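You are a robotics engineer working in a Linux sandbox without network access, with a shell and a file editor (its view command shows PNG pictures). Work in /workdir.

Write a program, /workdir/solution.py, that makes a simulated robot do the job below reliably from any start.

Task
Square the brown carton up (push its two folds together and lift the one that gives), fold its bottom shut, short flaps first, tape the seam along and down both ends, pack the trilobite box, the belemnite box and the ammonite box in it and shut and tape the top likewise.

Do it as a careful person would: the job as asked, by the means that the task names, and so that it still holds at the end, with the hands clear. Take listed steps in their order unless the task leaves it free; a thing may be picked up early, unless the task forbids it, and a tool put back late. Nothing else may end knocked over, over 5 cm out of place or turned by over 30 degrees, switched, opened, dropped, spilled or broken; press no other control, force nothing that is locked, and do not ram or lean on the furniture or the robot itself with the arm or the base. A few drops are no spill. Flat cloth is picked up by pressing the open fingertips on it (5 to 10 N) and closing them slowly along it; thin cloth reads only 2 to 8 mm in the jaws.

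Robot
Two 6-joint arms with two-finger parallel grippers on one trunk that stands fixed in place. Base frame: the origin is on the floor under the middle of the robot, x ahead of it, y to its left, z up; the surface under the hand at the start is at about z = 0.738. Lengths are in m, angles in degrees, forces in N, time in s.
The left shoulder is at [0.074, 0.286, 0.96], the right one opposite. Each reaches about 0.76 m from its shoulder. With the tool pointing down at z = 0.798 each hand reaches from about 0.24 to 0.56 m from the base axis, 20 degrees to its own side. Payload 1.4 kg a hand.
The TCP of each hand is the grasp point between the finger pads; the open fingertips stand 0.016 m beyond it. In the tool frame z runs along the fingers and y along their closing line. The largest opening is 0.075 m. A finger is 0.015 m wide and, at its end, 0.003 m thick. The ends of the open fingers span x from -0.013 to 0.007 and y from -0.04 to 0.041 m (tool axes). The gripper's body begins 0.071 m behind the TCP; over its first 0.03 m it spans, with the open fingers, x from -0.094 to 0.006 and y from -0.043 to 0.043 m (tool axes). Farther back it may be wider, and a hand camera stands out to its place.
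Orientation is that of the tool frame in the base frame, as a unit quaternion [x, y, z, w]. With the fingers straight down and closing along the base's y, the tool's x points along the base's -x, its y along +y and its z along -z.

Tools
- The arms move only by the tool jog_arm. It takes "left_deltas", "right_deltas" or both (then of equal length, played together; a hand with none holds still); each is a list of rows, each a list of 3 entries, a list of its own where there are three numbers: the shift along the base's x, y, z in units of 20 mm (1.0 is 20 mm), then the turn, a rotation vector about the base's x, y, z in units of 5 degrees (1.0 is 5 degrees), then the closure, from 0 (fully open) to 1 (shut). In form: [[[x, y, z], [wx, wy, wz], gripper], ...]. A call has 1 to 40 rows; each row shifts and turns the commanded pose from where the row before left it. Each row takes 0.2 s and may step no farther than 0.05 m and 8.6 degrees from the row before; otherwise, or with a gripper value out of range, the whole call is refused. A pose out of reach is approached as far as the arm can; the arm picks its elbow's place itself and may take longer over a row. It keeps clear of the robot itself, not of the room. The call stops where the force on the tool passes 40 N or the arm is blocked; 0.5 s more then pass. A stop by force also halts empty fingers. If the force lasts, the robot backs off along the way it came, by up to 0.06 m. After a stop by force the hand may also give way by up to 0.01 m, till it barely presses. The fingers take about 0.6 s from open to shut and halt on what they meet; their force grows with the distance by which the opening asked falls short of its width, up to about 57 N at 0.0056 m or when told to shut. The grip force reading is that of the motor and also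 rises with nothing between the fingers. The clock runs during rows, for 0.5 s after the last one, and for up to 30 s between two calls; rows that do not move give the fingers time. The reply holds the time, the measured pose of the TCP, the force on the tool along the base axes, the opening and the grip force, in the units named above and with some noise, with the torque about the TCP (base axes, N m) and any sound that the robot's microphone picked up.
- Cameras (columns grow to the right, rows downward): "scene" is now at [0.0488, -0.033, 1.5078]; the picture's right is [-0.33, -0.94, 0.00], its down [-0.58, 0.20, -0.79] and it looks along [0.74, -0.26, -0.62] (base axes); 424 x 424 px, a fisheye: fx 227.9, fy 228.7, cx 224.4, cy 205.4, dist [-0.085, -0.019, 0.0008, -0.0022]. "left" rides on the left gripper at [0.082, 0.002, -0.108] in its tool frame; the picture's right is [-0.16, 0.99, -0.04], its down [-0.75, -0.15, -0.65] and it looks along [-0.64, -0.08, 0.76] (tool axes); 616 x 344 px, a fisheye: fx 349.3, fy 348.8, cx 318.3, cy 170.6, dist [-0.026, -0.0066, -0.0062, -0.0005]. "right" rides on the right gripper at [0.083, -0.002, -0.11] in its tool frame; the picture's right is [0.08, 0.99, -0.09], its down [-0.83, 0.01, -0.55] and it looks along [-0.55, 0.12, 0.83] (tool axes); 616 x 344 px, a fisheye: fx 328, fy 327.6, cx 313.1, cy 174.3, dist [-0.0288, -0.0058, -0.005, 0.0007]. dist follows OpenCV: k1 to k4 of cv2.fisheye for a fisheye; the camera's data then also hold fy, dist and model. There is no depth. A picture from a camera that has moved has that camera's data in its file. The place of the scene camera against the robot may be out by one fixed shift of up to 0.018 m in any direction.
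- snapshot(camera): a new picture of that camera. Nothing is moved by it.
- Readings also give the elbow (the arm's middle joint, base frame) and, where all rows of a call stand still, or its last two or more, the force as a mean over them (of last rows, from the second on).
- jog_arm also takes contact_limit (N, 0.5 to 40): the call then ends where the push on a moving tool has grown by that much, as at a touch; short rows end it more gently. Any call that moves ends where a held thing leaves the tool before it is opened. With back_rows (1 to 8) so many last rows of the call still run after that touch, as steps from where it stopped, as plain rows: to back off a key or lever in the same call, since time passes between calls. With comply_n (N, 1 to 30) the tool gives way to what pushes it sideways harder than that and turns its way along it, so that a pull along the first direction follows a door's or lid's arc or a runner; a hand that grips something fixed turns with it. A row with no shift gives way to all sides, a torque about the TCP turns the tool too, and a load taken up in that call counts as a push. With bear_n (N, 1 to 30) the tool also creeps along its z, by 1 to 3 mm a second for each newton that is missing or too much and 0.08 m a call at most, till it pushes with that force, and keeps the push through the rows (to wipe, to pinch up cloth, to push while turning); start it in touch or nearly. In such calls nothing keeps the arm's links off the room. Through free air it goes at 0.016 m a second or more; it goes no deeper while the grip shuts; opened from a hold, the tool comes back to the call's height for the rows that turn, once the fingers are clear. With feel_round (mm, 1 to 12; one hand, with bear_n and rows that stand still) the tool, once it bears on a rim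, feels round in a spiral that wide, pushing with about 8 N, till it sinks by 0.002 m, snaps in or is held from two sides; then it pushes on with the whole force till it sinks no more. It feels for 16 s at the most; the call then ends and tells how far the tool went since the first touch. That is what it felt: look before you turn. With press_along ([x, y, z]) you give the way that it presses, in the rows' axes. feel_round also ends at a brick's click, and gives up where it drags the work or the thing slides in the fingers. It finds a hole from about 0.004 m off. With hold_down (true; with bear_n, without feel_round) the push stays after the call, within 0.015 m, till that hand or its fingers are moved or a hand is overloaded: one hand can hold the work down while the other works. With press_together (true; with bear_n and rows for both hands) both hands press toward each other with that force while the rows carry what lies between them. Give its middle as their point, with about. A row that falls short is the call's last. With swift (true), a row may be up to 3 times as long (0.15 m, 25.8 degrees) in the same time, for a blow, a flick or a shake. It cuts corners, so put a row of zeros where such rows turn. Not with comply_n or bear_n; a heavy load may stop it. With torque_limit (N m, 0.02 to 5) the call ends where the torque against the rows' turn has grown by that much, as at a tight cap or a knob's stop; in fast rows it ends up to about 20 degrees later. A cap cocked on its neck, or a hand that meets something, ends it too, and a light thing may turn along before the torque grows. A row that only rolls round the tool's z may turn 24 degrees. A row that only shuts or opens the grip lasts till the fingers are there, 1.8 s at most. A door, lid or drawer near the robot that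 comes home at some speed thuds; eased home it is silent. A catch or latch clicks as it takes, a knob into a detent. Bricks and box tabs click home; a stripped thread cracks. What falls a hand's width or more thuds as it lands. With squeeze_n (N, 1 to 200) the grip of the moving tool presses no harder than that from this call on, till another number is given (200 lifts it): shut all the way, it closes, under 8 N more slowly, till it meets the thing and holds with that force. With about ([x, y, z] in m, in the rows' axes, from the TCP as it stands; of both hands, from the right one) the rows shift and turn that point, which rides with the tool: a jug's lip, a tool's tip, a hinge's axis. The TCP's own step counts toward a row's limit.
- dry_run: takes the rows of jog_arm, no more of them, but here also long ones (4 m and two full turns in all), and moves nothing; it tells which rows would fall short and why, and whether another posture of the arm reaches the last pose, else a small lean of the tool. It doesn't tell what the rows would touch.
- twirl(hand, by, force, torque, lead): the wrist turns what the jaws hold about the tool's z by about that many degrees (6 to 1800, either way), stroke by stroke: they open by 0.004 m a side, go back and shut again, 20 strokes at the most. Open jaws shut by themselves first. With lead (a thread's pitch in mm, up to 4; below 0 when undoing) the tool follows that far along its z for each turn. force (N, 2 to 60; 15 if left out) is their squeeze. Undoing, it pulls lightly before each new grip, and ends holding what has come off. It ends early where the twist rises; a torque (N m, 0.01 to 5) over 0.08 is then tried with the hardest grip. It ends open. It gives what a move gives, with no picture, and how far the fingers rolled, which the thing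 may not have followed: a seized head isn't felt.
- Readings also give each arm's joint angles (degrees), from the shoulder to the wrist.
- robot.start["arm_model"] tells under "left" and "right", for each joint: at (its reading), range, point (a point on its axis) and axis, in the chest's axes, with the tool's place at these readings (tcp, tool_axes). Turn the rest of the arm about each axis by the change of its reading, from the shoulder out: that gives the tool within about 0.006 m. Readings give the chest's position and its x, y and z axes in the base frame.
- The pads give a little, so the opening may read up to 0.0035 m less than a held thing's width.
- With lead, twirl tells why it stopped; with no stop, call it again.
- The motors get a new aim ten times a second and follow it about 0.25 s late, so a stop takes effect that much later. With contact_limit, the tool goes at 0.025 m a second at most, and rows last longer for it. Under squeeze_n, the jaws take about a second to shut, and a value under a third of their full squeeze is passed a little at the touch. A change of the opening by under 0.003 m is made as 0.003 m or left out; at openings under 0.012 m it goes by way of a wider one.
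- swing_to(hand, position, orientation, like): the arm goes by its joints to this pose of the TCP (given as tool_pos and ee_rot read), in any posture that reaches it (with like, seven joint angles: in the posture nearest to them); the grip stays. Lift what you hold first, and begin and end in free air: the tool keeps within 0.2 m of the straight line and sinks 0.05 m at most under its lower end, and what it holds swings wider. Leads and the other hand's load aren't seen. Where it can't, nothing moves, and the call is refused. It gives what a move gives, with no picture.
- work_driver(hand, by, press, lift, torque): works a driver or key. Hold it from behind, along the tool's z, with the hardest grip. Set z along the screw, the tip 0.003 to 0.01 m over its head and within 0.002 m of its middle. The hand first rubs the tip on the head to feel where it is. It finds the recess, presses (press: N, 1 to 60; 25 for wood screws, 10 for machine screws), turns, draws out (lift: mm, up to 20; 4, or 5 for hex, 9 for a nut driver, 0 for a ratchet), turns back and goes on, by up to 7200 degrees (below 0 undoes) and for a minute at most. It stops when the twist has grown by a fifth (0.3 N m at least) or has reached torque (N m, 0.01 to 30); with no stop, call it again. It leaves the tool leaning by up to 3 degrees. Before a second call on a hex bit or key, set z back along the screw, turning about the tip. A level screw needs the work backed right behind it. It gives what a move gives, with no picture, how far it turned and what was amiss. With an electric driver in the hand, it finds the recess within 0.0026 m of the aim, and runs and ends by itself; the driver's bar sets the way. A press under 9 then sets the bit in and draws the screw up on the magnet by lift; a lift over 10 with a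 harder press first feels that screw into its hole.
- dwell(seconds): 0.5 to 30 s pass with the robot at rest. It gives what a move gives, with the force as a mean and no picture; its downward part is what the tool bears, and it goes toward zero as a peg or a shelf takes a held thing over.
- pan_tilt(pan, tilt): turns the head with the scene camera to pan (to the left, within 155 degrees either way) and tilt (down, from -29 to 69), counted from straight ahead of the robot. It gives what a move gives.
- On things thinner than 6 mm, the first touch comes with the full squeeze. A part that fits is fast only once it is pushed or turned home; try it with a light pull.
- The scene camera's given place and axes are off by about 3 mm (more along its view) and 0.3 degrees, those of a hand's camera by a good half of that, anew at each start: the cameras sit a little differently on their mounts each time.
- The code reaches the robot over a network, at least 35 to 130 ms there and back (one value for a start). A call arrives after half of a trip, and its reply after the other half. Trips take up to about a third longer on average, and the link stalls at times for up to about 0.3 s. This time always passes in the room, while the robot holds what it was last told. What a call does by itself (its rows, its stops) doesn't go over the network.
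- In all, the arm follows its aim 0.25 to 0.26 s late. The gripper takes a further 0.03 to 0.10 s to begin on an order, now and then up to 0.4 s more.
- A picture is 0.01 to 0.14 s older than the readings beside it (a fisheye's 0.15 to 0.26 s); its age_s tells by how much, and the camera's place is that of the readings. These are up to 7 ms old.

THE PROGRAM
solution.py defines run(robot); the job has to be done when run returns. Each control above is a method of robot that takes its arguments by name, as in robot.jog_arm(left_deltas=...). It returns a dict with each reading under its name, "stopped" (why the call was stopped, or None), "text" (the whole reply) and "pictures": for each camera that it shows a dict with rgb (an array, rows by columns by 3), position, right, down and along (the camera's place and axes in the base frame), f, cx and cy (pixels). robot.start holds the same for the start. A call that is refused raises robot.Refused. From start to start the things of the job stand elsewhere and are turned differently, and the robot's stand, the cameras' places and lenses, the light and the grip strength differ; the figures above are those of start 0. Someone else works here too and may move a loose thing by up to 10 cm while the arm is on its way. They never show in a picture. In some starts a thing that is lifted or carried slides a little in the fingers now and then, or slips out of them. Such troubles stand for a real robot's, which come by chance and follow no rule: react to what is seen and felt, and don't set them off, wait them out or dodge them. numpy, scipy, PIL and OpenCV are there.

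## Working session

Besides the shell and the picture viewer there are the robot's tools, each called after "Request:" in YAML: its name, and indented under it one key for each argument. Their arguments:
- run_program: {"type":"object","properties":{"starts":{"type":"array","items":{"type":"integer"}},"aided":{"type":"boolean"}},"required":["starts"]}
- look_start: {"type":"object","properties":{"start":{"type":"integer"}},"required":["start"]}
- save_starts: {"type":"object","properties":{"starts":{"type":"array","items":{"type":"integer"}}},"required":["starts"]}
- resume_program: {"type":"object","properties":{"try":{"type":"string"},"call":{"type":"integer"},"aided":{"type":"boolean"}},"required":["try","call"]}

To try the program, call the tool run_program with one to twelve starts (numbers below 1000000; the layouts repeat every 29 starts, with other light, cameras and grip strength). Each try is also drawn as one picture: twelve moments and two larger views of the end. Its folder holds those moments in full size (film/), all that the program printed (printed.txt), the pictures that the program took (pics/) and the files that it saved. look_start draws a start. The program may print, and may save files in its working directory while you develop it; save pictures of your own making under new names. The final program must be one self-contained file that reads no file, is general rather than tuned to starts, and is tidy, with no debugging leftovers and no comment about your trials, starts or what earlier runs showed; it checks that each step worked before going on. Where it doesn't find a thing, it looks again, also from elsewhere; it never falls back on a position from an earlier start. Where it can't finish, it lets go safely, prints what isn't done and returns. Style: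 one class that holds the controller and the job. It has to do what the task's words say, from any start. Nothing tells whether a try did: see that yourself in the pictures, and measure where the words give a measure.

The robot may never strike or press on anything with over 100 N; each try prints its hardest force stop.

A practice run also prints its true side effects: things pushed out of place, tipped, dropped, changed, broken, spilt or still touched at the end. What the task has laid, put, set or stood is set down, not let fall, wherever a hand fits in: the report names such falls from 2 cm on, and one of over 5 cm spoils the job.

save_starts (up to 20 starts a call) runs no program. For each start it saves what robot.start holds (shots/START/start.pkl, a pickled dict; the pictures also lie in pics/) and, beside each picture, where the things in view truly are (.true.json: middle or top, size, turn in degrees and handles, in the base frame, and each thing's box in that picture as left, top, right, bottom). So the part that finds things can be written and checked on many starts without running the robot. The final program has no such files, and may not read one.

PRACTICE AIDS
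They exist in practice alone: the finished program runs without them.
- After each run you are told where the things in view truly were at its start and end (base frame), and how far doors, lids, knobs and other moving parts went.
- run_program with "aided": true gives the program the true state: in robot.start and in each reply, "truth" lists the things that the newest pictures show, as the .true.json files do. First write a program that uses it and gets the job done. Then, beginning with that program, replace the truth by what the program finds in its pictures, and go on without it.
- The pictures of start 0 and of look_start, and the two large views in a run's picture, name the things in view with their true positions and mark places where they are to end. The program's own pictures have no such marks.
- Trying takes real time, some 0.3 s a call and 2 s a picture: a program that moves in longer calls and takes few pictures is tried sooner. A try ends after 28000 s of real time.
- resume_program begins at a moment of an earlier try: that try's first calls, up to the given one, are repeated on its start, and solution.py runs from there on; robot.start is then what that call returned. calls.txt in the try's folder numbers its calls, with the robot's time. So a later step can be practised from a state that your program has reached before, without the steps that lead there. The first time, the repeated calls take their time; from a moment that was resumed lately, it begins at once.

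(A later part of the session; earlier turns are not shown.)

Request:
run_program:
  starts: [500036,500037,500038,500039,500040,500041,500042,500043,500044,500045,500046,500047]

```text
start 500036: the program ran to its end; ended at 1008 s after 544 calls; force stops 0; side effects: none; picture: runs/127_start500036/film.png
truly, at the start (base frame, m): brown carton middle [0.45, 0.003, 0.751], turned 0.0 degrees; trilobite box middle [0.471, 0.222, 0.775], turned -5.0 degrees; brown carton inside top [0.451, -0.036, 0.823], turned 0.0 degrees; belemnite box middle [0.387, 0.216, 0.775], turned 88.0 degrees; ammonite box middle [0.561, 0.201, 0.775], turned 104.0 degrees; brown carton left bottom flap middle [0.421, -0.074, 0.758], turned to 0.0 degrees (shut 90.0, open 0.0); brown carton left wall middle [0.42, 0.003, 0.758], turned to 2.0 degrees (shut 90.0, open 0.0); brown carton front bottom flap middle [0.451, -0.078, 0.751], turned to 0.0 degrees (shut 90.0, open 0.0); brown carton left top flap middle [0.42, 0.081, 0.758], turned to 0.0 degrees (shut 90.0, open 0.0); brown carton front top flap middle [0.45, 0.085, 0.751], turned to 0.0 degrees (shut 90.0, open 0.0); brown carton back bottom flap middle [0.591, -0.077, 0.76], turned to 0.0 degrees (shut 90.0, open 0.0); brown carton back wall middle [0.59, 0.004, 0.76], turned to 178.0 degrees (shut 90.0, open 0.0); loan board middle [0.473, 0.211, 0.755], turned -88.0 degrees; brown carton back top flap middle [0.59, 0.086, 0.76], turned to 0.0 degrees (shut 90.0, open 0.0); brown carton right top flap middle [0.62, 0.082, 0.754], turned to -0.0 degrees (shut 90.0, open 0.0)
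truly, at the end (base frame, m): brown carton middle [0.541, -0.18, 0.797], turned -80.0 degrees; ammonite box middle [0.494, -0.191, 0.771], turned 9.0 degrees; red tape gun middle [0.476, -0.425, 0.779], turned -13.0 degrees; brown carton right top flap middle [0.481, -0.26, 0.839], turned to 90.0 degrees (shut 90.0, open 0.0); brown carton right wall middle [0.488, -0.295, 0.797], turned to 88.1 degrees (shut 90.0, open 0.0); brown carton back top flap middle [0.436, -0.203, 0.843], turned to 90.3 degrees (shut 90.0, open 0.0); brown carton back wall middle [0.4, -0.209, 0.797], turned to 91.9 degrees (shut 90.0, open 0.0); brown carton front top flap middle [0.506, -0.186, 0.843], turned to 90.3 degrees (shut 90.0, open 0.0); loan board middle [0.473, 0.211, 0.756], turned -88.0 degrees; brown carton left top flap middle [0.461, -0.129, 0.839], turned to 90.0 degrees (shut 90.0, open 0.0); brown carton left wall middle [0.453, -0.094, 0.797], turned to 88.1 degrees (shut 90.0, open 0.0)
truly, parts that move: brown carton left bottom flap turns from 90 (shut) to 0 (open) degrees: 0 at the start, 0 to 108.5 on the way, 89.7 at the end; brown carton left wall turns from 90 (shut) to 0 (open) degrees: 2 at the start, 2 to 135 on the way, 88.1 at the end; brown carton front bottom flap turns from 90 (shut) to 0 (open) degrees: 0 at the start, 0 to 90.4 on the way, 90 at the end; brown carton left top flap turns from 90 (shut) to 0 (open) degrees: 0 at the start, 0 to 113.9 on the way, 90 at the end; brown carton front top flap turns from 90 (shut) to 0 (open) degrees: 0 at the start, -2.9 to 90.4 on the way, 90.3 at the end; brown carton back bottom flap turns from 90 (shut) to 0 (open) degrees: 0 at the start, -3.5 to 90.4 on the way, 90 at the end; brown carton back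 wall turns from 90 (shut) to 0 (open) degrees: 178 at the start, 45 to 178 on the way, 91.9 at the end; brown carton back top flap turns from 90 (shut) to 0 (open) degrees: 0 at the start, -0.4 to 90.4 on the way, 90.3 at the end

start 500037: the program ran to its end; ended at 973 s after 531 calls; force stops 0; side effects: none; picture: runs/127_start500037/film.png
truly, at the start (base frame, m): brown carton middle [0.356, -0.187, 0.747], turned -85.0 degrees; trilobite box middle [0.32, 0.047, 0.772], turned 100.0 degrees; brown carton inside top [0.316, -0.19, 0.819], turned -85.0 degrees; belemnite box middle [0.244, 0.003, 0.772], turned -57.0 degrees; ammonite box middle [0.406, 0.095, 0.772], turned -65.0 degrees; loan board middle [0.32, 0.047, 0.751], turned 120.0 degrees; brown carton back wall middle [0.368, -0.326, 0.756], turned to 178.0 degrees (shut 90.0, open 0.0); brown carton back bottom flap middle [0.287, -0.333, 0.756], turned to 0.0 degrees (shut 90.0, open 0.0); brown carton left wall middle [0.353, -0.157, 0.754], turned to 2.0 degrees (shut 90.0, open 0.0); brown carton front bottom flap middle [0.275, -0.194, 0.747], turned to 0.0 degrees (shut 90.0, open 0.0); brown carton left bottom flap middle [0.276, -0.164, 0.754], turned to 0.0 degrees (shut 90.0, open 0.0); brown carton back top flap middle [0.449, -0.319, 0.756], turned to 0.0 degrees (shut 90.0, open 0.0); brown carton front top flap middle [0.437, -0.18, 0.747], turned to 0.0 degrees (shut 90.0, open 0.0); brown carton left top flap middle [0.43, -0.15, 0.754], turned to 0.0 degrees (shut 90.0, open 0.0); red tape gun middle [0.333, -0.55, 0.774], turned 15.0 degrees; carton leaflet middle [0.671, -0.286, 0.878], turned -82.0 degrees
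truly, at the end (base frame, m): brown carton middle [0.49, -0.178, 0.793], turned -80.0 degrees; ammonite box middle [0.439, -0.192, 0.767], turned -170.0 degrees; red tape gun middle [0.331, -0.552, 0.774], turned 15.0 degrees; brown carton right top flap middle [0.429, -0.259, 0.835], turned to 90.0 degrees (shut 90.0, open 0.0); brown carton right wall middle [0.437, -0.294, 0.793], turned to 87.4 degrees (shut 90.0, open 0.0); brown carton back top flap middle [0.384, -0.203, 0.838], turned to 90.3 degrees (shut 90.0, open 0.0); brown carton back wall middle [0.349, -0.209, 0.793], turned to 92.6 degrees (shut 90.0, open 0.0); brown carton front top flap middle [0.454, -0.185, 0.838], turned to 90.3 degrees (shut 90.0, open 0.0); brown carton left top flap middle [0.409, -0.128, 0.835], turned to 90.0 degrees (shut 90.0, open 0.0); brown carton left wall middle [0.402, -0.093, 0.793], turned to 87.4 degrees (shut 90.0, open 0.0)
truly, parts that move: brown carton back wall turns from 90 (shut) to 0 (open) degrees: 178 at the start, 45 to 178 on the way, 92.6 at the end; brown carton back bottom flap turns from 90 (shut) to 0 (open) degrees: 0 at the start, -7.7 to 90.4 on the way, 90 at the end; brown carton left wall turns from 90 (shut) to 0 (open) degrees: 2 at the start, 2 to 135 on the way, 87.4 at the end; brown carton front bottom flap turns from 90 (shut) to 0 (open) degrees: 0 at the start, -0.9 to 90.4 on the way, 90 at the end; brown carton left bottom flap turns from 90 (shut) to 0 (open) degrees: 0 at the start, 0 to 114.8 on the way, 89.7 at the end; brown carton back top flap turns from 90 (shut) to 0 (open) degrees: 0 at the start, -7.5 to 90.4 on the way, 90.3 at the end; brown carton front top flap turns from 90 (shut) to 0 (open) degrees: 0 at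 the start, -5.2 to 90.4 on the way, 90.3 at the end; brown carton left top flap turns from 90 (shut) to 0 (open) degrees: 0 at the start, 0 to 113.4 on the way, 90 at the end

start 500038: the program ran to its end; ended at 981 s after 561 calls; force stops 0; side effects: none; picture: runs/127_start500038/film.png
truly, at the start (base frame, m): brown carton middle [0.386, -0.104, 0.735], turned -110.0 degrees; trilobite box middle [0.505, 0.15, 0.76], turned 149.0 degrees; brown carton inside top [0.348, -0.091, 0.807], turned -110.0 degrees; belemnite box middle [0.593, 0.188, 0.76], turned -56.0 degrees; ammonite box middle [0.415, 0.118, 0.76], turned -57.0 degrees; brown carton left bottom flap middle [0.323, -0.05, 0.741], turned to 0.0 degrees (shut 90.0, open 0.0); brown carton front bottom flap middle [0.309, -0.077, 0.735], turned to 0.0 degrees (shut 90.0, open 0.0); brown carton left wall middle [0.396, -0.076, 0.741], turned to 2.0 degrees (shut 90.0, open 0.0); brown carton back bottom flap middle [0.262, -0.209, 0.744], turned to 0.0 degrees (shut 90.0, open 0.0); brown carton back wall middle [0.339, -0.236, 0.744], turned to 178.0 degrees (shut 90.0, open 0.0); brown carton left top flap middle [0.469, -0.102, 0.741], turned to 0.0 degrees (shut 90.0, open 0.0); brown carton front top flap middle [0.462, -0.132, 0.735], turned to 0.0 degrees (shut 90.0, open 0.0); brown carton right bottom flap middle [0.256, -0.239, 0.737], turned to -0.0 degrees (shut 90.0, open 0.0); brown carton back top flap middle [0.415, -0.263, 0.744], turned to 0.0 degrees (shut 90.0, open 0.0); loan board middle [0.505, 0.15, 0.739], turned 108.0 degrees
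truly, at the end (base frame, m): brown carton middle [0.53, -0.189, 0.781], turned -84.0 degrees; ammonite box middle [0.478, -0.199, 0.756], turned 7.0 degrees; brown carton right top flap middle [0.465, -0.262, 0.822], turned to 90.0 degrees (shut 90.0, open 0.0); red tape gun middle [0.46, -0.523, 0.762], turned 8.0 degrees; brown carton right wall middle [0.468, -0.298, 0.781], turned to 89.5 degrees (shut 90.0, open 0.0); brown carton back top flap middle [0.422, -0.201, 0.826], turned to 90.3 degrees (shut 90.0, open 0.0); brown carton back wall middle [0.387, -0.204, 0.781], turned to 90.5 degrees (shut 90.0, open 0.0); brown carton front top flap middle [0.494, -0.192, 0.826], turned to 90.3 degrees (shut 90.0, open 0.0); brown carton left top flap middle [0.452, -0.131, 0.822], turned to 90.0 degrees (shut 90.0, open 0.0)
truly, parts that move: brown carton left bottom flap turns from 90 (shut) to 0 (open) degrees: 0 at the start, 0 to 114.6 on the way, 89.7 at the end; brown carton front bottom flap turns from 90 (shut) to 0 (open) degrees: 0 at the start, 0 to 90.4 on the way, 90 at the end; brown carton left wall turns from 90 (shut) to 0 (open) degrees: 2 at the start, 2 to 135 on the way, 89.5 at the end; brown carton back bottom flap turns from 90 (shut) to 0 (open) degrees: 0 at the start, -4.2 to 90.4 on the way, 90 at the end; brown carton back wall turns from 90 (shut) to 0 (open) degrees: 178 at the start, 45 to 178 on the way, 90.5 at the end; brown carton left top flap turns from 90 (shut) to 0 (open) degrees: 0 at the start, 0 to 110 on the way, 90 at the end; brown carton front top flap turns from 90 (shut) to 0 (open) degrees: 0 at the start, -2.9 to 90.4 on the way, 90.3 at the end; brown carton right bottom flap turns from 90 (shut) to 0 (open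) degrees: -0 at the start, -0 to 114 on the way, 89.7 at the end

start 500039: the program ran to its end; ended at 761 s after 427 calls; force stops 0; side effects: loan board was pushed out of place; picture: runs/127_start500039/film.png
truly, at the start (base frame, m): brown carton middle [0.41, -0.29, 0.751], turned -88.0 degrees; trilobite box middle [0.61, -0.058, 0.775], turned -110.0 degrees; brown carton inside top [0.371, -0.291, 0.823], turned -88.0 degrees; belemnite box middle [0.546, 0.08, 0.775], turned 1.0 degrees; ammonite box middle [0.577, 0.014, 0.775], turned -153.0 degrees; brown carton left bottom flap middle [0.332, -0.263, 0.757], turned to 0.0 degrees (shut 90.0, open 0.0); brown carton front bottom flap middle [0.329, -0.293, 0.751], turned to 0.0 degrees (shut 90.0, open 0.0); brown carton left wall middle [0.409, -0.26, 0.757], turned to 2.0 degrees (shut 90.0, open 0.0); brown carton back bottom flap middle [0.334, -0.433, 0.76], turned to 0.0 degrees (shut 90.0, open 0.0); brown carton back wall middle [0.415, -0.43, 0.76], turned to 178.0 degrees (shut 90.0, open 0.0); brown carton left top flap middle [0.487, -0.257, 0.757], turned to 0.0 degrees (shut 90.0, open 0.0); brown carton front top flap middle [0.492, -0.287, 0.751], turned to 0.0 degrees (shut 90.0, open 0.0); brown carton back top flap middle [0.496, -0.427, 0.76], turned to 0.0 degrees (shut 90.0, open 0.0); red tape gun middle [0.441, -0.618, 0.778], turned 3.0 degrees
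truly, at the end (base frame, m): brown carton middle [0.791, -0.144, 0.751], turned 104.0 degrees; trilobite box middle [0.487, -0.31, 0.766], turned -169.0 degrees; belemnite box middle [0.558, 0.123, 0.775], turned 31.0 degrees; ammonite box middle [0.617, 0.079, 0.775], turned -124.0 degrees; red tape gun middle [0.371, -0.712, 0.778], turned 10.0 degrees
truly, parts that move: brown carton left bottom flap turns from 90 (shut) to 0 (open) degrees: 0 at the start, 0 to 112.1 on the way, 89.8 at the end; brown carton front bottom flap turns from 90 (shut) to 0 (open) degrees: 0 at the start, 0 to 90.4 on the way, 90.1 at the end; brown carton left wall turns from 90 (shut) to 0 (open) degrees: 2 at the start, 2 to 135 on the way, 88 at the end; brown carton back bottom flap turns from 90 (shut) to 0 (open) degrees: 0 at the start, -11.5 to 90.4 on the way, 90.1 at the end; brown carton back wall turns from 90 (shut) to 0 (open) degrees: 178 at the start, 45 to 178 on the way, 92 at the end; brown carton left top flap turns from 90 (shut) to 0 (open) degrees: 0 at the start, 0 to 5 on the way, 1.3 at the end; brown carton front top flap turns from 90 (shut) to 0 (open) degrees: 0 at the start, -3.8 to 5.6 on the way, 1.1 at the end; brown carton back top flap turns from 90 (shut) to 0 (open) degrees: 0 at the start, 0 to 43.1 on the way, 24.4 at the end
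Stopped: the trilobite box doesn't go into the carton. Not done: packing the trilobite box, packing the belemnite box, packing the ammonite box, folding the top, taping the top from one end, taping the top from the other end, putting the tape gun back.

start 500040: the program ran to its end; ended at 1010 s after 575 calls; force stops 0; side effects: none; picture: runs/127_start500040/film.png
truly, at the start (base frame, m): brown carton middle [0.497, -0.268, 0.749], turned -67.0 degrees; trilobite box middle [0.589, -0.002, 0.773], turned 7.0 degrees; brown carton inside top [0.461, -0.283, 0.821], turned -67.0 degrees; belemnite box middle [0.587, -0.079, 0.773], turned -4.0 degrees; ammonite box middle [0.586, 0.095, 0.773], turned 169.0 degrees; brown carton left bottom flap middle [0.414, -0.27, 0.756], turned to 0.0 degrees (shut 90.0, open 0.0); brown carton front bottom flap middle [0.423, -0.3, 0.749], turned to 0.0 degrees (shut 90.0, open 0.0); brown carton left wall middle [0.486, -0.24, 0.756], turned to 2.0 degrees (shut 90.0, open 0.0); brown carton left top flap middle [0.557, -0.21, 0.756], turned to 0.0 degrees (shut 90.0, open 0.0); brown carton front top flap middle [0.572, -0.236, 0.749], turned to 0.0 degrees (shut 90.0, open 0.0); brown carton back bottom flap middle [0.477, -0.428, 0.758], turned to 0.0 degrees (shut 90.0, open 0.0); brown carton back wall middle [0.552, -0.396, 0.758], turned to 178.0 degrees (shut 90.0, open 0.0); brown carton back top flap middle [0.627, -0.365, 0.758], turned to 0.0 degrees (shut 90.0, open 0.0); loan board middle [0.593, 0.009, 0.754], turned -177.0 degrees
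truly, at the end (base frame, m): brown carton middle [0.529, -0.222, 0.795], turned -75.0 degrees; ammonite box middle [0.471, -0.246, 0.768], turned 16.0 degrees; brown carton back top flap middle [0.426, -0.254, 0.841], turned to 90.3 degrees (shut 90.0, open 0.0); brown carton right top flap middle [0.477, -0.307, 0.837], turned to 90.0 degrees (shut 90.0, open 0.0); brown carton back wall middle [0.391, -0.263, 0.795], turned to 91.6 degrees (shut 90.0, open 0.0); brown carton right wall middle [0.487, -0.341, 0.795], turned to 88.4 degrees (shut 90.0, open 0.0); brown carton front top flap middle [0.494, -0.232, 0.841], turned to 90.3 degrees (shut 90.0, open 0.0); brown carton right bottom flap middle [0.477, -0.307, 0.753], turned to 89.7 degrees (shut 90.0, open 0.0); brown carton back bottom flap middle [0.426, -0.254, 0.749], turned to 90.0 degrees (shut 90.0, open 0.0); brown carton left top flap middle [0.444, -0.179, 0.837], turned to 90.0 degrees (shut 90.0, open 0.0); red tape gun middle [0.498, -0.639, 0.777], turned -9.0 degrees; brown carton front bottom flap middle [0.494, -0.232, 0.749], turned to 90.0 degrees (shut 90.0, open 0.0); brown carton left wall middle [0.433, -0.145, 0.795], turned to 88.4 degrees (shut 90.0, open 0.0)
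truly, parts that move: brown carton left bottom flap turns from 90 (shut) to 0 (open) degrees: 0 at the start, 0 to 111.1 on the way, 89.7 at the end; brown carton front bottom flap turns from 90 (shut) to 0 (open) degrees: 0 at the start, 0 to 90.4 on the way, 90 at the end; brown carton left wall turns from 90 (shut) to 0 (open) degrees: 2 at the start, 2 to 135 on the way, 88.4 at the end; brown carton left top flap turns from 90 (shut) to 0 (open) degrees: 0 at the start, 0 to 111.3 on the way, 90 at the end; brown carton front top flap turns from 90 (shut) to 0 (open) degrees: 0 at the start, -3.9 to 90.4 on the way, 90.3 at the end; brown carton back bottom flap turns from 90 (shut) to 0 (open) degrees: 0 at the start, -11.6 to 90.4 on the way, 90 at the end; brown carton back wall turns from 90 (shut) to 0 (open) degrees: 178 at the start, 45 to 178 on the way, 91.6 at the end; brown carton back top flap turns from 90 (shut) to 0 (open) degrees: 0 at the start, -7.5 to 90.4 on the way, 90.3 at the end

start 500041: the program ran to its end; ended at 978 s after 551 calls; force stops 0; side effects: none; picture: runs/127_start500041/film.png
truly, at the start (base frame, m): brown carton middle [0.433, -0.101, 0.736], turned -107.0 degrees; trilobite box middle [0.517, 0.255, 0.761], turned -25.0 degrees; brown carton inside top [0.395, -0.089, 0.807], turned -107.0 degrees; belemnite box middle [0.493, 0.19, 0.761], turned 155.0 degrees; ammonite box middle [0.427, 0.114, 0.761], turned -37.0 degrees; brown carton front bottom flap middle [0.355, -0.077, 0.736], turned to 0.0 degrees (shut 90.0, open 0.0); brown carton left bottom flap middle [0.368, -0.05, 0.742], turned to 0.0 degrees (shut 90.0, open 0.0); brown carton back bottom flap middle [0.315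, -0.211, 0.745], turned to 0.0 degrees (shut 90.0, open 0.0); brown carton right bottom flap middle [0.31, -0.241, 0.738], turned to -0.0 degrees (shut 90.0, open 0.0); brown carton left wall middle [0.442, -0.072, 0.742], turned to 2.0 degrees (shut 90.0, open 0.0); brown carton back wall middle [0.393, -0.235, 0.745], turned to 178.0 degrees (shut 90.0, open 0.0); brown carton left top flap middle [0.516, -0.094, 0.742], turned to 0.0 degrees (shut 90.0, open 0.0); brown carton front top flap middle [0.511, -0.124, 0.736], turned to 0.0 degrees (shut 90.0, open 0.0); brown carton back top flap middle [0.471, -0.258, 0.745], turned to 0.0 degrees (shut 90.0, open 0.0); loan board middle [0.479, 0.193, 0.74], turned -29.0 degrees
truly, at the end (base frame, m): brown carton middle [0.532, -0.187, 0.781], turned -85.0 degrees; ammonite box middle [0.481, -0.196, 0.756], turned -174.0 degrees; red tape gun middle [0.392, -0.518, 0.763], turned 0.0 degrees; brown carton right top flap middle [0.465, -0.262, 0.823], turned to 90.0 degrees (shut 90.0, open 0.0); brown carton right wall middle [0.469, -0.297, 0.781], turned to 87.8 degrees (shut 90.0, open 0.0); brown carton back top flap middle [0.425, -0.201, 0.827], turned to 90.3 degrees (shut 90.0, open 0.0); brown carton back wall middle [0.389, -0.204, 0.781], turned to 92.2 degrees (shut 90.0, open 0.0); brown carton front top flap middle [0.496, -0.19, 0.827], turned to 90.3 degrees (shut 90.0, open 0.0); brown carton left top flap middle [0.456, -0.13, 0.823], turned to 90.0 degrees (shut 90.0, open 0.0); loan board middle [0.479, 0.193, 0.74], turned -29.0 degrees; brown carton front bottom flap middle [0.496, -0.19, 0.736], turned to 90.0 degrees (shut 90.0, open 0.0)
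truly, parts that move: brown carton front bottom flap turns from 90 (shut) to 0 (open) degrees: 0 at the start, -0.6 to 90.4 on the way, 90 at the end; brown carton left bottom flap turns from 90 (shut) to 0 (open) degrees: 0 at the start, 0 to 111.2 on the way, 89.7 at the end; brown carton back bottom flap turns from 90 (shut) to 0 (open) degrees: 0 at the start, -4.4 to 90.4 on the way, 90 at the end; brown carton right bottom flap turns from 90 (shut) to 0 (open) degrees: -0 at the start, -0 to 114.5 on the way, 89.7 at the end; brown carton left wall turns from 90 (shut) to 0 (open) degrees: 2 at the start, 2 to 135 on the way, 87.8 at the end; brown carton back wall turns from 90 (shut) to 0 (open) degrees: 178 at the start, 45 to 178 on the way, 92.2 at the end; brown carton left top flap turns from 90 (shut) to 0 (open) degrees: 0 at the start, 0 to 111.5 on the way, 90 at the end; brown carton front top flap turns from 90 (shut) to 0 (open) degrees: 0 at the start, -3.4 to 90.4 on the way, 90.3 at the end

start 500042: the program ran to its end; ended at 1104 s after 607 calls; force stops 0; side effects: none; picture: runs/127_start500042/film.png
truly, at the start (base frame, m): brown carton middle [0.377, -0.115, 0.732], turned -84.0 degrees; trilobite box middle [0.298, 0.067, 0.756], turned 34.0 degrees; brown carton inside top [0.338, -0.12, 0.803], turned -84.0 degrees; belemnite box middle [0.371, 0.117, 0.756], turned -65.0 degrees; ammonite box middle [0.439, 0.177, 0.756], turned 133.0 degrees; brown carton left bottom flap middle [0.297, -0.094, 0.738], turned to 0.0 degrees (shut 90.0, open 0.0); brown carton front bottom flap middle [0.296, -0.124, 0.732], turned to 0.0 degrees (shut 90.0, open 0.0); brown carton left wall middle [0.374, -0.085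, 0.738], turned to 2.0 degrees (shut 90.0, open 0.0); loan board middle [0.357, 0.12, 0.736], turned 123.0 degrees; brown carton back bottom flap middle [0.311, -0.263, 0.741], turned to 0.0 degrees (shut 90.0, open 0.0); brown carton left top flap middle [0.451, -0.077, 0.738], turned to 0.0 degrees (shut 90.0, open 0.0); brown carton back wall middle [0.392, -0.255, 0.741], turned to 178.0 degrees (shut 90.0, open 0.0); brown carton front top flap middle [0.458, -0.107, 0.732], turned to 0.0 degrees (shut 90.0, open 0.0); brown carton back top flap middle [0.473, -0.246, 0.741], turned to 0.0 degrees (shut 90.0, open 0.0); carton leaflet middle [0.707, -0.127, 0.863], turned -80.0 degrees
truly, at the end (base frame, m): brown carton middle [0.534, -0.187, 0.777], turned -85.0 degrees; ammonite box middle [0.482, -0.195, 0.754], turned 2.0 degrees; brown carton right top flap middle [0.467, -0.26, 0.819], turned to 90.0 degrees (shut 90.0, open 0.0); red tape gun middle [0.462, -0.503, 0.759], turned -16.0 degrees; brown carton right wall middle [0.47, -0.296, 0.777], turned to 88.4 degrees (shut 90.0, open 0.0); brown carton back top flap middle [0.426, -0.199, 0.823], turned to 90.3 degrees (shut 90.0, open 0.0); brown carton back wall middle [0.391, -0.202, 0.777], turned to 91.6 degrees (shut 90.0, open 0.0); brown carton front top flap middle [0.498, -0.189, 0.823], turned to 90.3 degrees (shut 90.0, open 0.0); brown carton left top flap middle [0.458, -0.128, 0.819], turned to 90.0 degrees (shut 90.0, open 0.0); loan board middle [0.357, 0.121, 0.736], turned 123.0 degrees
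truly, parts that move: brown carton left bottom flap turns from 90 (shut) to 0 (open) degrees: 0 at the start, 0 to 113.1 on the way, 89.7 at the end; brown carton front bottom flap turns from 90 (shut) to 0 (open) degrees: 0 at the start, -0.3 to 90.4 on the way, 90 at the end; brown carton left wall turns from 90 (shut) to 0 (open) degrees: 2 at the start, 2 to 135 on the way, 88.4 at the end; brown carton back bottom flap turns from 90 (shut) to 0 (open) degrees: 0 at the start, -5 to 90.4 on the way, 90 at the end; brown carton left top flap turns from 90 (shut) to 0 (open) degrees: 0 at the start, 0 to 111.6 on the way, 90 at the end; brown carton back wall turns from 90 (shut) to 0 (open) degrees: 178 at the start, 45 to 178 on the way, 91.6 at the end; brown carton front top flap turns from 90 (shut) to 0 (open) degrees: 0 at the start, -2.9 to 90.4 on the way, 90.3 at the end; brown carton back top flap turns from 90 (shut) to 0 (open) degrees: 0 at the start, -7.3 to 90.4 on the way, 90.3 at the end

start 500043: the program ran to its end; ended at 986 s after 579 calls; force stops 0; side effects: none; picture: runs/127_start500043/film.png
truly, at the start (base frame, m): brown carton middle [0.38, -0.15, 0.74], turned -74.0 degrees; trilobite box middle [0.382, 0.031, 0.766], turned 11.0 degrees; brown carton inside top [0.342, -0.161, 0.811], turned -74.0 degrees; belemnite box middle [0.353, 0.096, 0.766], turned -2.0 degrees; ammonite box middle [0.329, 0.193, 0.766], turned 33.0 degrees; brown carton left wall middle [0.371, -0.121, 0.746], turned to 2.0 degrees (shut 90.0, open 0.0); loan board middle [0.357, 0.112, 0.744], turned -158.0 degrees; brown carton left bottom flap middle [0.297, -0.142, 0.746], turned to 0.0 degrees (shut 90.0, open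 0.0); brown carton front bottom flap middle [0.302, -0.172, 0.74], turned to 0.0 degrees (shut 90.0, open 0.0); brown carton left top flap middle [0.446, -0.099, 0.746], turned to 0.0 degrees (shut 90.0, open 0.0); brown carton front top flap middle [0.458, -0.127, 0.74], turned to 0.0 degrees (shut 90.0, open 0.0); brown carton back wall middle [0.419, -0.284, 0.749], turned to 178.0 degrees (shut 90.0, open 0.0); brown carton back bottom flap middle [0.341, -0.307, 0.749], turned to 0.0 degrees (shut 90.0, open 0.0); brown carton back top flap middle [0.497, -0.261, 0.749], turned to 0.0 degrees (shut 90.0, open 0.0); carton leaflet middle [0.711, -0.285, 0.871], turned -84.0 degrees; red tape gun middle [0.364, -0.517, 0.767], turned -9.0 degrees
truly, at the end (base frame, m): brown carton middle [0.529, -0.197, 0.785], turned -84.0 degrees; trilobite box middle [0.476, -0.144, 0.765], turned -170.0 degrees; ammonite box middle [0.487, -0.206, 0.761], turned 8.0 degrees; red tape gun middle [0.363, -0.521, 0.767], turned -8.0 degrees; brown carton right top flap middle [0.464, -0.274, 0.827], turned to 90.0 degrees (shut 90.0, open 0.0); brown carton right wall middle [0.469, -0.309, 0.785], turned to 87.3 degrees (shut 90.0, open 0.0); brown carton back top flap middle [0.422, -0.215, 0.831], turned to 90.3 degrees (shut 90.0, open 0.0); brown carton back wall middle [0.387, -0.219, 0.785], turned to 92.7 degrees (shut 90.0, open 0.0); brown carton front top flap middle [0.493, -0.201, 0.831], turned to 90.3 degrees (shut 90.0, open 0.0); brown carton back bottom flap middle [0.422, -0.215, 0.74], turned to 90.0 degrees (shut 90.0, open 0.0); brown carton left top flap middle [0.452, -0.142, 0.827], turned to 90.0 degrees (shut 90.0, open 0.0); loan board middle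 [0.357, 0.112, 0.744], turned -158.0 degrees; brown carton left wall middle [0.446, -0.107, 0.785], turned to 87.3 degrees (shut 90.0, open 0.0)
truly, parts that move: brown carton left wall turns from 90 (shut) to 0 (open) degrees: 2 at the start, 2 to 133.1 on the way, 87.3 at the end; brown carton left bottom flap turns from 90 (shut) to 0 (open) degrees: 0 at the start, 0 to 113.2 on the way, 89.7 at the end; brown carton front bottom flap turns from 90 (shut) to 0 (open) degrees: 0 at the start, -0.1 to 90.4 on the way, 90 at the end; brown carton left top flap turns from 90 (shut) to 0 (open) degrees: 0 at the start, 0 to 110.7 on the way, 90 at the end; brown carton front top flap turns from 90 (shut) to 0 (open) degrees: 0 at the start, -3.3 to 90.4 on the way, 90.3 at the end; brown carton back wall turns from 90 (shut) to 0 (open) degrees: 178 at the start, 46.9 to 178 on the way, 92.7 at the end; brown carton back bottom flap turns from 90 (shut) to 0 (open) degrees: 0 at the start, -4.4 to 90.4 on the way, 90 at the end; brown carton back top flap turns from 90 (shut) to 0 (open) degrees: 0 at the start, 0 to 90.4 on the way, 90.3 at the end

start 500044: the program ran to its end; ended at 1015 s after 619 calls; force stops 14, the hardest at 88 N; side effects: none; picture: runs/127_start500044/film.png
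truly, at the start (base frame, m): trilobite box middle [0.536, 0.016, 0.755], turned -36.0 degrees; brown carton inside top [0.452, -0.162, 0.804], turned -105.0 degrees; belemnite box middle [0.363, 0.049, 0.755], turned 148.0 degrees; ammonite box middle [0.458, 0.051, 0.755], turned 79.0 degrees; brown carton front bottom flap middle [0.412, -0.151, 0.733], turned to 0.0 degrees (shut 90.0, open 0.0); brown carton left bottom flap middle [0.423, -0.123, 0.739], turned to 0.0 degrees (shut 90.0, open 0.0); brown carton back bottom flap middle [0.375, -0.286, 0.741], turned to 0.0 degrees (shut 90.0, open 0.0); loan board middle [0.451, 0.044, 0.736], turned -109.0 degrees; brown carton left wall middle [0.498, -0.143, 0.739], turned to 2.0 degrees (shut 90.0, open 0.0); brown carton back wall middle [0.453, -0.307, 0.741], turned to 178.0 degrees (shut 90.0, open 0.0); brown carton left top flap middle [0.573, -0.163, 0.739], turned to 0.0 degrees (shut 90.0, open 0.0); brown carton front top flap middle [0.569, -0.193, 0.733], turned to 0.0 degrees (shut 90.0, open 0.0); brown carton back top flap middle [0.532, -0.329, 0.741], turned to 0.0 degrees (shut 90.0, open 0.0)
truly, at the end (base frame, m): brown carton middle [0.421, -0.218, 0.876], turned 106.0 degrees; brown carton inside top [0.383, -0.229, 0.804], turned 106.0 degrees; belemnite box middle [0.418, -0.155, 0.895], turned -168.0 degrees; ammonite box middle [0.394, 0.057, 0.755], turned 2.0 degrees; brown carton left bottom flap middle [0.399, -0.293, 0.804], turned to 89.7 degrees (shut 90.0, open 0.0); brown carton front bottom flap middle [0.377, -0.23, 0.841], turned to 89.9 degrees (shut 90.0, open 0.0); brown carton left wall middle [0.449, -0.316, 0.804], turned to 89.7 degrees (shut 90.0,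 open 0.0); brown carton back bottom flap middle [0.377, -0.23, 0.768], turned to 89.9 degrees (shut 90.0, open 0.0); brown carton left top flap middle [0.523, -0.294, 0.804], turned to 1.1 degrees (shut 90.0, open 0.0); brown carton right bottom flap middle [0.363, -0.165, 0.804], turned to 89.7 degrees (shut 90.0, open 0.0); brown carton front top flap middle [0.5, -0.196, 0.875], turned to 1.6 degrees (shut 90.0, open 0.0); red tape gun middle [0.471, -0.616, 0.76], turned 23.0 degrees; brown carton back wall middle [0.421, -0.217, 0.733], turned to 90.3 degrees (shut 90.0, open 0.0); brown carton right wall middle [0.394, -0.12, 0.804], turned to 89.7 degrees (shut 90.0, open 0.0); brown carton right top flap middle [0.469, -0.099, 0.805], turned to -0.0 degrees (shut 90.0, open 0.0)
truly, parts that move: brown carton front bottom flap turns from 90 (shut) to 0 (open) degrees: 0 at the start, 0 to 90.4 on the way, 89.9 at the end; brown carton left bottom flap turns from 90 (shut) to 0 (open) degrees: 0 at the start, 0 to 113.3 on the way, 89.7 at the end; brown carton back bottom flap turns from 90 (shut) to 0 (open) degrees: 0 at the start, -6.5 to 90.4 on the way, 89.9 at the end; brown carton left wall turns from 90 (shut) to 0 (open) degrees: 2 at the start, 2 to 135 on the way, 89.7 at the end; brown carton back wall turns from 90 (shut) to 0 (open) degrees: 178 at the start, 45 to 178 on the way, 90.3 at the end; brown carton left top flap turns from 90 (shut) to 0 (open) degrees: 0 at the start, 0 to 3 on the way, 1.1 at the end; brown carton front top flap turns from 90 (shut) to 0 (open) degrees: 0 at the start, -3.5 to 2.2 on the way, 1.6 at the end; brown carton back top flap turns from 90 (shut) to 0 (open) degrees: 0 at the start, -5.6 to 5.4 on the way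, 0.7 at the end
Stopped: the ammonite box doesn't go into the carton. Not done: packing the ammonite box, folding the top, taping the top from one end, taping the top from the other end, putting the tape gun back.

start 500045: the program ran to its end; ended at 949 s after 534 calls; force stops 0; side effects: none; picture: runs/127_start500045/film.png
truly, at the start (base frame, m): brown carton middle [0.38, -0.174, 0.732], turned -71.0 degrees; trilobite box middle [0.425, 0.197, 0.755], turned -160.0 degrees; brown carton inside top [0.343, -0.187, 0.804], turned -71.0 degrees; belemnite box middle [0.382, 0.258, 0.755], turned -151.0 degrees; ammonite box middle [0.44, 0.122, 0.755], turned 38.0 degrees; brown carton left wall middle [0.37, -0.146, 0.738], turned to 2.0 degrees (shut 90.0, open 0.0); brown carton left bottom flap middle [0.297, -0.172, 0.738], turned to 0.0 degrees (shut 90.0, open 0.0); loan board middle [0.419, 0.191, 0.736], turned 23.0 degrees; brown carton left top flap middle [0.443, -0.12, 0.738], turned to 0.0 degrees (shut 90.0, open 0.0); brown carton front bottom flap middle [0.303, -0.201, 0.732], turned to 0.0 degrees (shut 90.0, open 0.0); brown carton front top flap middle [0.457, -0.147, 0.732], turned to 0.0 degrees (shut 90.0, open 0.0); brown carton back wall middle [0.427, -0.306, 0.741], turned to 178.0 degrees (shut 90.0, open 0.0); brown carton back bottom flap middle [0.35, -0.333, 0.741], turned to 0.0 degrees (shut 90.0, open 0.0); brown carton back top flap middle [0.503, -0.279, 0.741], turned to 0.0 degrees (shut 90.0, open 0.0); red tape gun middle [0.416, -0.493, 0.759], turned -10.0 degrees; carton leaflet middle [0.781, -0.241, 0.863], turned -114.0 degrees
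truly, at the end (base frame, m): brown carton middle [0.533, -0.189, 0.778], turned -85.0 degrees; ammonite box middle [0.477, -0.2, 0.751], turned 5.0 degrees; red tape gun middle [0.424, -0.49, 0.759], turned -10.0 degrees; brown carton right top flap middle [0.465, -0.265, 0.819], turned to 90.0 degrees (shut 90.0, open 0.0); brown carton right wall middle [0.47, -0.3, 0.778], turned to 87.2 degrees (shut 90.0, open 0.0); brown carton back top flap middle [0.426, -0.205, 0.823], turned to 90.3 degrees (shut 90.0, open 0.0); brown carton back wall middle [0.39, -0.208, 0.778], turned to 92.8 degrees (shut 90.0, open 0.0); brown carton right bottom flap middle [0.465, -0.265, 0.736], turned to 89.7 degrees (shut 90.0, open 0.0); brown carton front top flap middle [0.497, -0.192, 0.823], turned to 90.3 degrees (shut 90.0, open 0.0); loan board middle [0.419, 0.191, 0.736], turned 23.0 degrees; brown carton left top flap middle [0.457, -0.132, 0.819], turned to 90.0 degrees (shut 90.0, open 0.0)
truly, parts that move: brown carton left wall turns from 90 (shut) to 0 (open) degrees: 2 at the start, 2 to 135 on the way, 87.2 at the end; brown carton left bottom flap turns from 90 (shut) to 0 (open) degrees: 0 at the start, 0 to 112.4 on the way, 89.7 at the end; brown carton left top flap turns from 90 (shut) to 0 (open) degrees: 0 at the start, 0 to 111.9 on the way, 90 at the end; brown carton front bottom flap turns from 90 (shut) to 0 (open) degrees: 0 at the start, 0 to 90.4 on the way, 90 at the end; brown carton front top flap turns from 90 (shut) to 0 (open) degrees: 0 at the start, -2.9 to 90.4 on the way, 90.3 at the end; brown carton back wall turns from 90 (shut) to 0 (open) degrees: 178 at the start, 45 to 178 on the way, 92.8 at the end; brown carton back bottom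 flap turns from 90 (shut) to 0 (open) degrees: 0 at the start, -6.1 to 90.4 on the way, 90 at the end; brown carton back top flap turns from 90 (shut) to 0 (open) degrees: 0 at the start, -2.3 to 90.4 on the way, 90.3 at the end

start 500046: the program ran to its end; ended at 1039 s after 567 calls; force stops 0; side effects: none; picture: runs/127_start500046/film.png
truly, at the start (base frame, m): brown carton middle [0.383, -0.05, 0.739], turned -50.0 degrees; trilobite box middle [0.386, 0.209, 0.762], turned -123.0 degrees; brown carton inside top [0.353, -0.075, 0.811], turned -50.0 degrees; belemnite box middle [0.456, 0.185, 0.762], turned -121.0 degrees; ammonite box middle [0.313, 0.25, 0.762], turned -118.0 degrees; brown carton left bottom flap middle [0.305, -0.077, 0.746], turned to 0.0 degrees (shut 90.0, open 0.0); brown carton front bottom flap middle [0.321, -0.102, 0.739], turned to 0.0 degrees (shut 90.0, open 0.0); brown carton left wall middle [0.364, -0.027, 0.746], turned to 2.0 degrees (shut 90.0, open 0.0); loan board middle [0.39, 0.222, 0.743], turned -119.0 degrees; brown carton left top flap middle [0.422, 0.024, 0.746], turned to 0.0 degrees (shut 90.0, open 0.0); brown carton back bottom flap middle [0.412, -0.209, 0.748], turned to 0.0 degrees (shut 90.0, open 0.0); brown carton front top flap middle [0.445, 0.003, 0.739], turned to 0.0 degrees (shut 90.0, open 0.0); brown carton back wall middle [0.474, -0.156, 0.748], turned to 178.0 degrees (shut 90.0, open 0.0); brown carton back top flap middle [0.536, -0.103, 0.748], turned to 0.0 degrees (shut 90.0, open 0.0)
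truly, at the end (base frame, m): brown carton middle [0.527, -0.182, 0.785], turned -82.0 degrees; ammonite box middle [0.473, -0.195, 0.758], turned -172.0 degrees; red tape gun middle [0.423, -0.477, 0.767], turned 7.0 degrees; brown carton right top flap middle [0.464, -0.261, 0.827], turned to 90.0 degrees (shut 90.0, open 0.0); brown carton right wall middle [0.47, -0.296, 0.785], turned to 87.2 degrees (shut 90.0, open 0.0); brown carton back top flap middle [0.421, -0.204, 0.831], turned to 90.3 degrees (shut 90.0, open 0.0); brown carton back wall middle [0.385, -0.208, 0.785], turned to 92.8 degrees (shut 90.0, open 0.0); loan board middle [0.391, 0.222, 0.743], turned -119.0 degrees; brown carton front top flap middle [0.491, -0.187, 0.831], turned to 90.3 degrees (shut 90.0, open 0.0); brown carton left top flap middle [0.448, -0.129, 0.827], turned to 90.0 degrees (shut 90.0, open 0.0); polishing cloth middle [0.5, -0.713, 0.765], its own corners [[0.485, -0.698, 0.739], [0.519, -0.806, 0.746], [0.525, -0.654, 0.79], [0.525, -0.596, 0.739]], 19% lying open; brown carton left wall middle [0.442, -0.094, 0.785], turned to 87.2 degrees (shut 90.0, open 0.0)
truly, parts that move: brown carton left bottom flap turns from 90 (shut) to 0 (open) degrees: 0 at the start, 0 to 111.6 on the way, 89.7 at the end; brown carton front bottom flap turns from 90 (shut) to 0 (open) degrees: 0 at the start, -0.1 to 90.4 on the way, 90 at the end; brown carton left wall turns from 90 (shut) to 0 (open) degrees: 2 at the start, 2 to 135 on the way, 87.2 at the end; brown carton left top flap turns from 90 (shut) to 0 (open) degrees: 0 at the start, 0 to 113.1 on the way, 90 at the end; brown carton back bottom flap turns from 90 (shut) to 0 (open) degrees: 0 at the start, -5.8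 to 90.4 on the way, 90 at the end; brown carton front top flap turns from 90 (shut) to 0 (open) degrees: 0 at the start, -2.7 to 90.4 on the way, 90.3 at the end; brown carton back wall turns from 90 (shut) to 0 (open) degrees: 178 at the start, 45 to 178 on the way, 92.8 at the end; brown carton back top flap turns from 90 (shut) to 0 (open) degrees: 0 at the start, -8.9 to 90.4 on the way, 90.3 at the end

start 500047: the program ran to its end; ended at 1002 s after 573 calls; force stops 0; side effects: none; picture: runs/127_start500047/film.png
truly, at the start (base frame, m): brown carton middle [0.427, -0.273, 0.74], turned -99.0 degrees; trilobite box middle [0.584, 0.052, 0.765], turned -33.0 degrees; brown carton inside top [0.387, -0.267, 0.811], turned -99.0 degrees; belemnite box middle [0.483, -0.1, 0.765], turned -117.0 degrees; ammonite box middle [0.539, -0.035, 0.765], turned 148.0 degrees; brown carton back bottom flap middle [0.325, -0.399, 0.748], turned to 0.0 degrees (shut 90.0, open 0.0); brown carton front bottom flap middle [0.346, -0.26, 0.74], turned to 0.0 degrees (shut 90.0, open 0.0); brown carton back wall middle [0.405, -0.411, 0.748], turned to 178.0 degrees (shut 90.0, open 0.0); brown carton left bottom flap middle [0.355, -0.231, 0.746], turned to 0.0 degrees (shut 90.0, open 0.0); brown carton left wall middle [0.431, -0.243, 0.746], turned to 2.0 degrees (shut 90.0, open 0.0); brown carton back top flap middle [0.486, -0.423, 0.748], turned to 0.0 degrees (shut 90.0, open 0.0); brown carton front top flap middle [0.507, -0.285, 0.74], turned to 0.0 degrees (shut 90.0, open 0.0); brown carton left top flap middle [0.508, -0.255, 0.746], turned to 0.0 degrees (shut 90.0, open 0.0); red tape gun middle [0.444, -0.634, 0.767],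 turned -2.0 degrees; loan board middle [0.533, -0.029, 0.744], turned 153.0 degrees
truly, at the end (base frame, m): brown carton middle [0.494, -0.265, 0.785], turned -85.0 degrees; ammonite box middle [0.439, -0.274, 0.76], turned 7.0 degrees; brown carton right top flap middle [0.427, -0.341, 0.827], turned to 90.0 degrees (shut 90.0, open 0.0); brown carton back top flap middle [0.387, -0.281, 0.831], turned to 90.3 degrees (shut 90.0, open 0.0); brown carton right wall middle [0.432, -0.376, 0.785], turned to 87.3 degrees (shut 90.0, open 0.0); brown carton back wall middle [0.352, -0.284, 0.785], turned to 92.7 degrees (shut 90.0, open 0.0); brown carton front top flap middle [0.459, -0.268, 0.831], turned to 90.3 degrees (shut 90.0, open 0.0); brown carton right bottom flap middle [0.427, -0.341, 0.743], turned to 89.7 degrees (shut 90.0, open 0.0); brown carton left top flap middle [0.419, -0.209, 0.827], turned to 90.0 degrees (shut 90.0, open 0.0); brown carton back bottom flap middle [0.387, -0.281, 0.74], turned to 90.0 degrees (shut 90.0, open 0.0); red tape gun middle [0.444, -0.637, 0.767], turned -2.0 degrees; brown carton left wall middle [0.414, -0.173, 0.785], turned to 87.3 degrees (shut 90.0, open 0.0)
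truly, parts that move: brown carton back bottom flap turns from 90 (shut) to 0 (open) degrees: 0 at the start, -9.4 to 90.4 on the way, 90 at the end; brown carton front bottom flap turns from 90 (shut) to 0 (open) degrees: 0 at the start, 0 to 90.3 on the way, 90 at the end; brown carton back wall turns from 90 (shut) to 0 (open) degrees: 178 at the start, 45 to 178 on the way, 92.7 at the end; brown carton left bottom flap turns from 90 (shut) to 0 (open) degrees: 0 at the start, -0.4 to 106 on the way, 89.7 at the end; brown carton left wall turns from 90 (shut) to 0 (open) degrees: 2 at the start, 2 to 135 on the way, 87.3 at the end; brown carton back top flap turns from 90 (shut) to 0 (open) degrees: 0 at the start, -2.7 to 90.4 on the way, 90.3 at the end; brown carton front top flap turns from 90 (shut) to 0 (open) degrees: 0 at the start, -2.6 to 90.4 on the way, 90.3 at the end; brown carton left top flap turns from 90 (shut) to 0 (open) degrees: 0 at the start, 0 to 110.1 on the way, 90 at the end
```

```bash
cd /workdir && dev/sum 127 | cut -c1-420
```

```text
127_start500036 L18 t1008 [48 76 88 136 175 233 242 243 292 333 377 425 462 519 DONE] err  flanks=11 stands=1 picks=7
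    184:seen mv38 q0.97 ; tape17/0.31; 471:seen mv30 q0.93 
127_start500037 L19 t973 [48 77 89 142 179 239 251 263 290 317 359 408 448 506 DONE] err  flanks=10 picks=4 shut_fal:sta-10
    183:seen mv29 q0.90 ; tape17/0.06; 386:bend_long<shut_far reach; 452:seen mv28 q0.93 ; 457:seen mv34 q0.95 
127_start500038 L20 t981 [48 76 88 136 176 236 245 257 301 346 392 440 477 535 DONE] err  flanks=9 picks=6
    185:seen mv78 q0.83 
127_start500039 L21 t761 [48 77 89 137 176 235 244 245 318 419] err  flanks=10 stands=1 shorts=2 longs=2 strips=2 picks=7 put_dowr:car-16 packr:lea-151 stowr:lea-13 workr:lea-9
    185:seen mv29 q0.93 ; 290:seen mv109 q0.94 ; 298:seen mv76 q0.94 ; 305:seen mv63 q0.67 ; TROUBLE the trilobite box doesn't go into the carton; 322:seen mv32 q0.83 ; 360:seen mv177 q0.74 ; 390:seen mv92 q0.89 ; 398:seen mv35 q0.91 ; TROUBLE the trilobite box doesn't go into the carton; 418:travel<rest reach; TROUBLE the carton is out of reach
127_start500040 L22 t1010 [48 81 93 141 182 242 251 263 303 344 387 436 481 549 DONE] err  flanks=12 picks=6
    186:seen mv41 q0.96 
127_start500041 L23 t978 [48 82 94 142 179 242 251 252 301 343 385 433 470 526 DONE] err  flanks=11 stands=1 picks=6
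    52:seen mv27 q0.97 ; 183:seen mv48 q0.96 
127_start500042 L24 t1104 [47 75 87 135 210 271 280 292 320 362 433 481 524 581 DONE] err  flanks=9 strips=5 picks=6
    tape17/0.09; 219:seen mv31 q0.96 ; 391:take_box<pack STOP  row 1 (right hand): the held thing left the tool; the commanded ; 396:seen mv0 q0.40 ; 533:seen mv37 q0.90 
127_start500043 L25 t986 [48 114 126 184 222 282 291 292 327 357 404 452 492 552 DONE] err  flanks=13 2priseF=2 stands=1 picks=4
    124:seen mv29 q0.94 ; 226:seen mv47 q0.93 ; 501:seen mv33 q0.82 
127_start500044 L26 t1014 [48 81 93 141 181 256 265 277 325 404 495 561] err  flanks=17 shorts=2 longs=2 strips=2 picks=8 flankr:car-24
    185:seen mv44 q0.97 ; 190:seen mv83 q0.97 ; 195:seen mv101 q0.97 ; 326:seen mv59 q0.78 ; 326:travel<flank STOP  row 15 (right hand): the held thing left the tool; the commanded; 335:seen mv55 q0.94 ; 357:settle<stow STOP  row 8 (right hand): the force on the tool passed its limit at 42; 366:settle<stow STOP  row 8 (right hand): the force on the tool passed its limit at 44; 375:settle<stow STOP  row 8 (right hand)
127_start500045 L27 t949 [48 76 88 136 174 232 241 242 288 329 369 417 454 508 DONE] err  flanks=10 stands=1 picks=6
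    178:seen mv30 q0.53 
127_start500046 L28 t1039 [48 82 94 142 183 244 253 265 311 354 398 446 483 541 DONE] err  flanks=10 picks=6
    192:seen mv30 q0.97 
127_start500047 L0 t1002 [47 84 96 144 186 250 259 273 317 360 401 449 487 547 DONE] err  flanks=10 picks=6
    264:jaws<stand_up STOP  row 5 (right hand): the held thing left the tool; the commanded 
```

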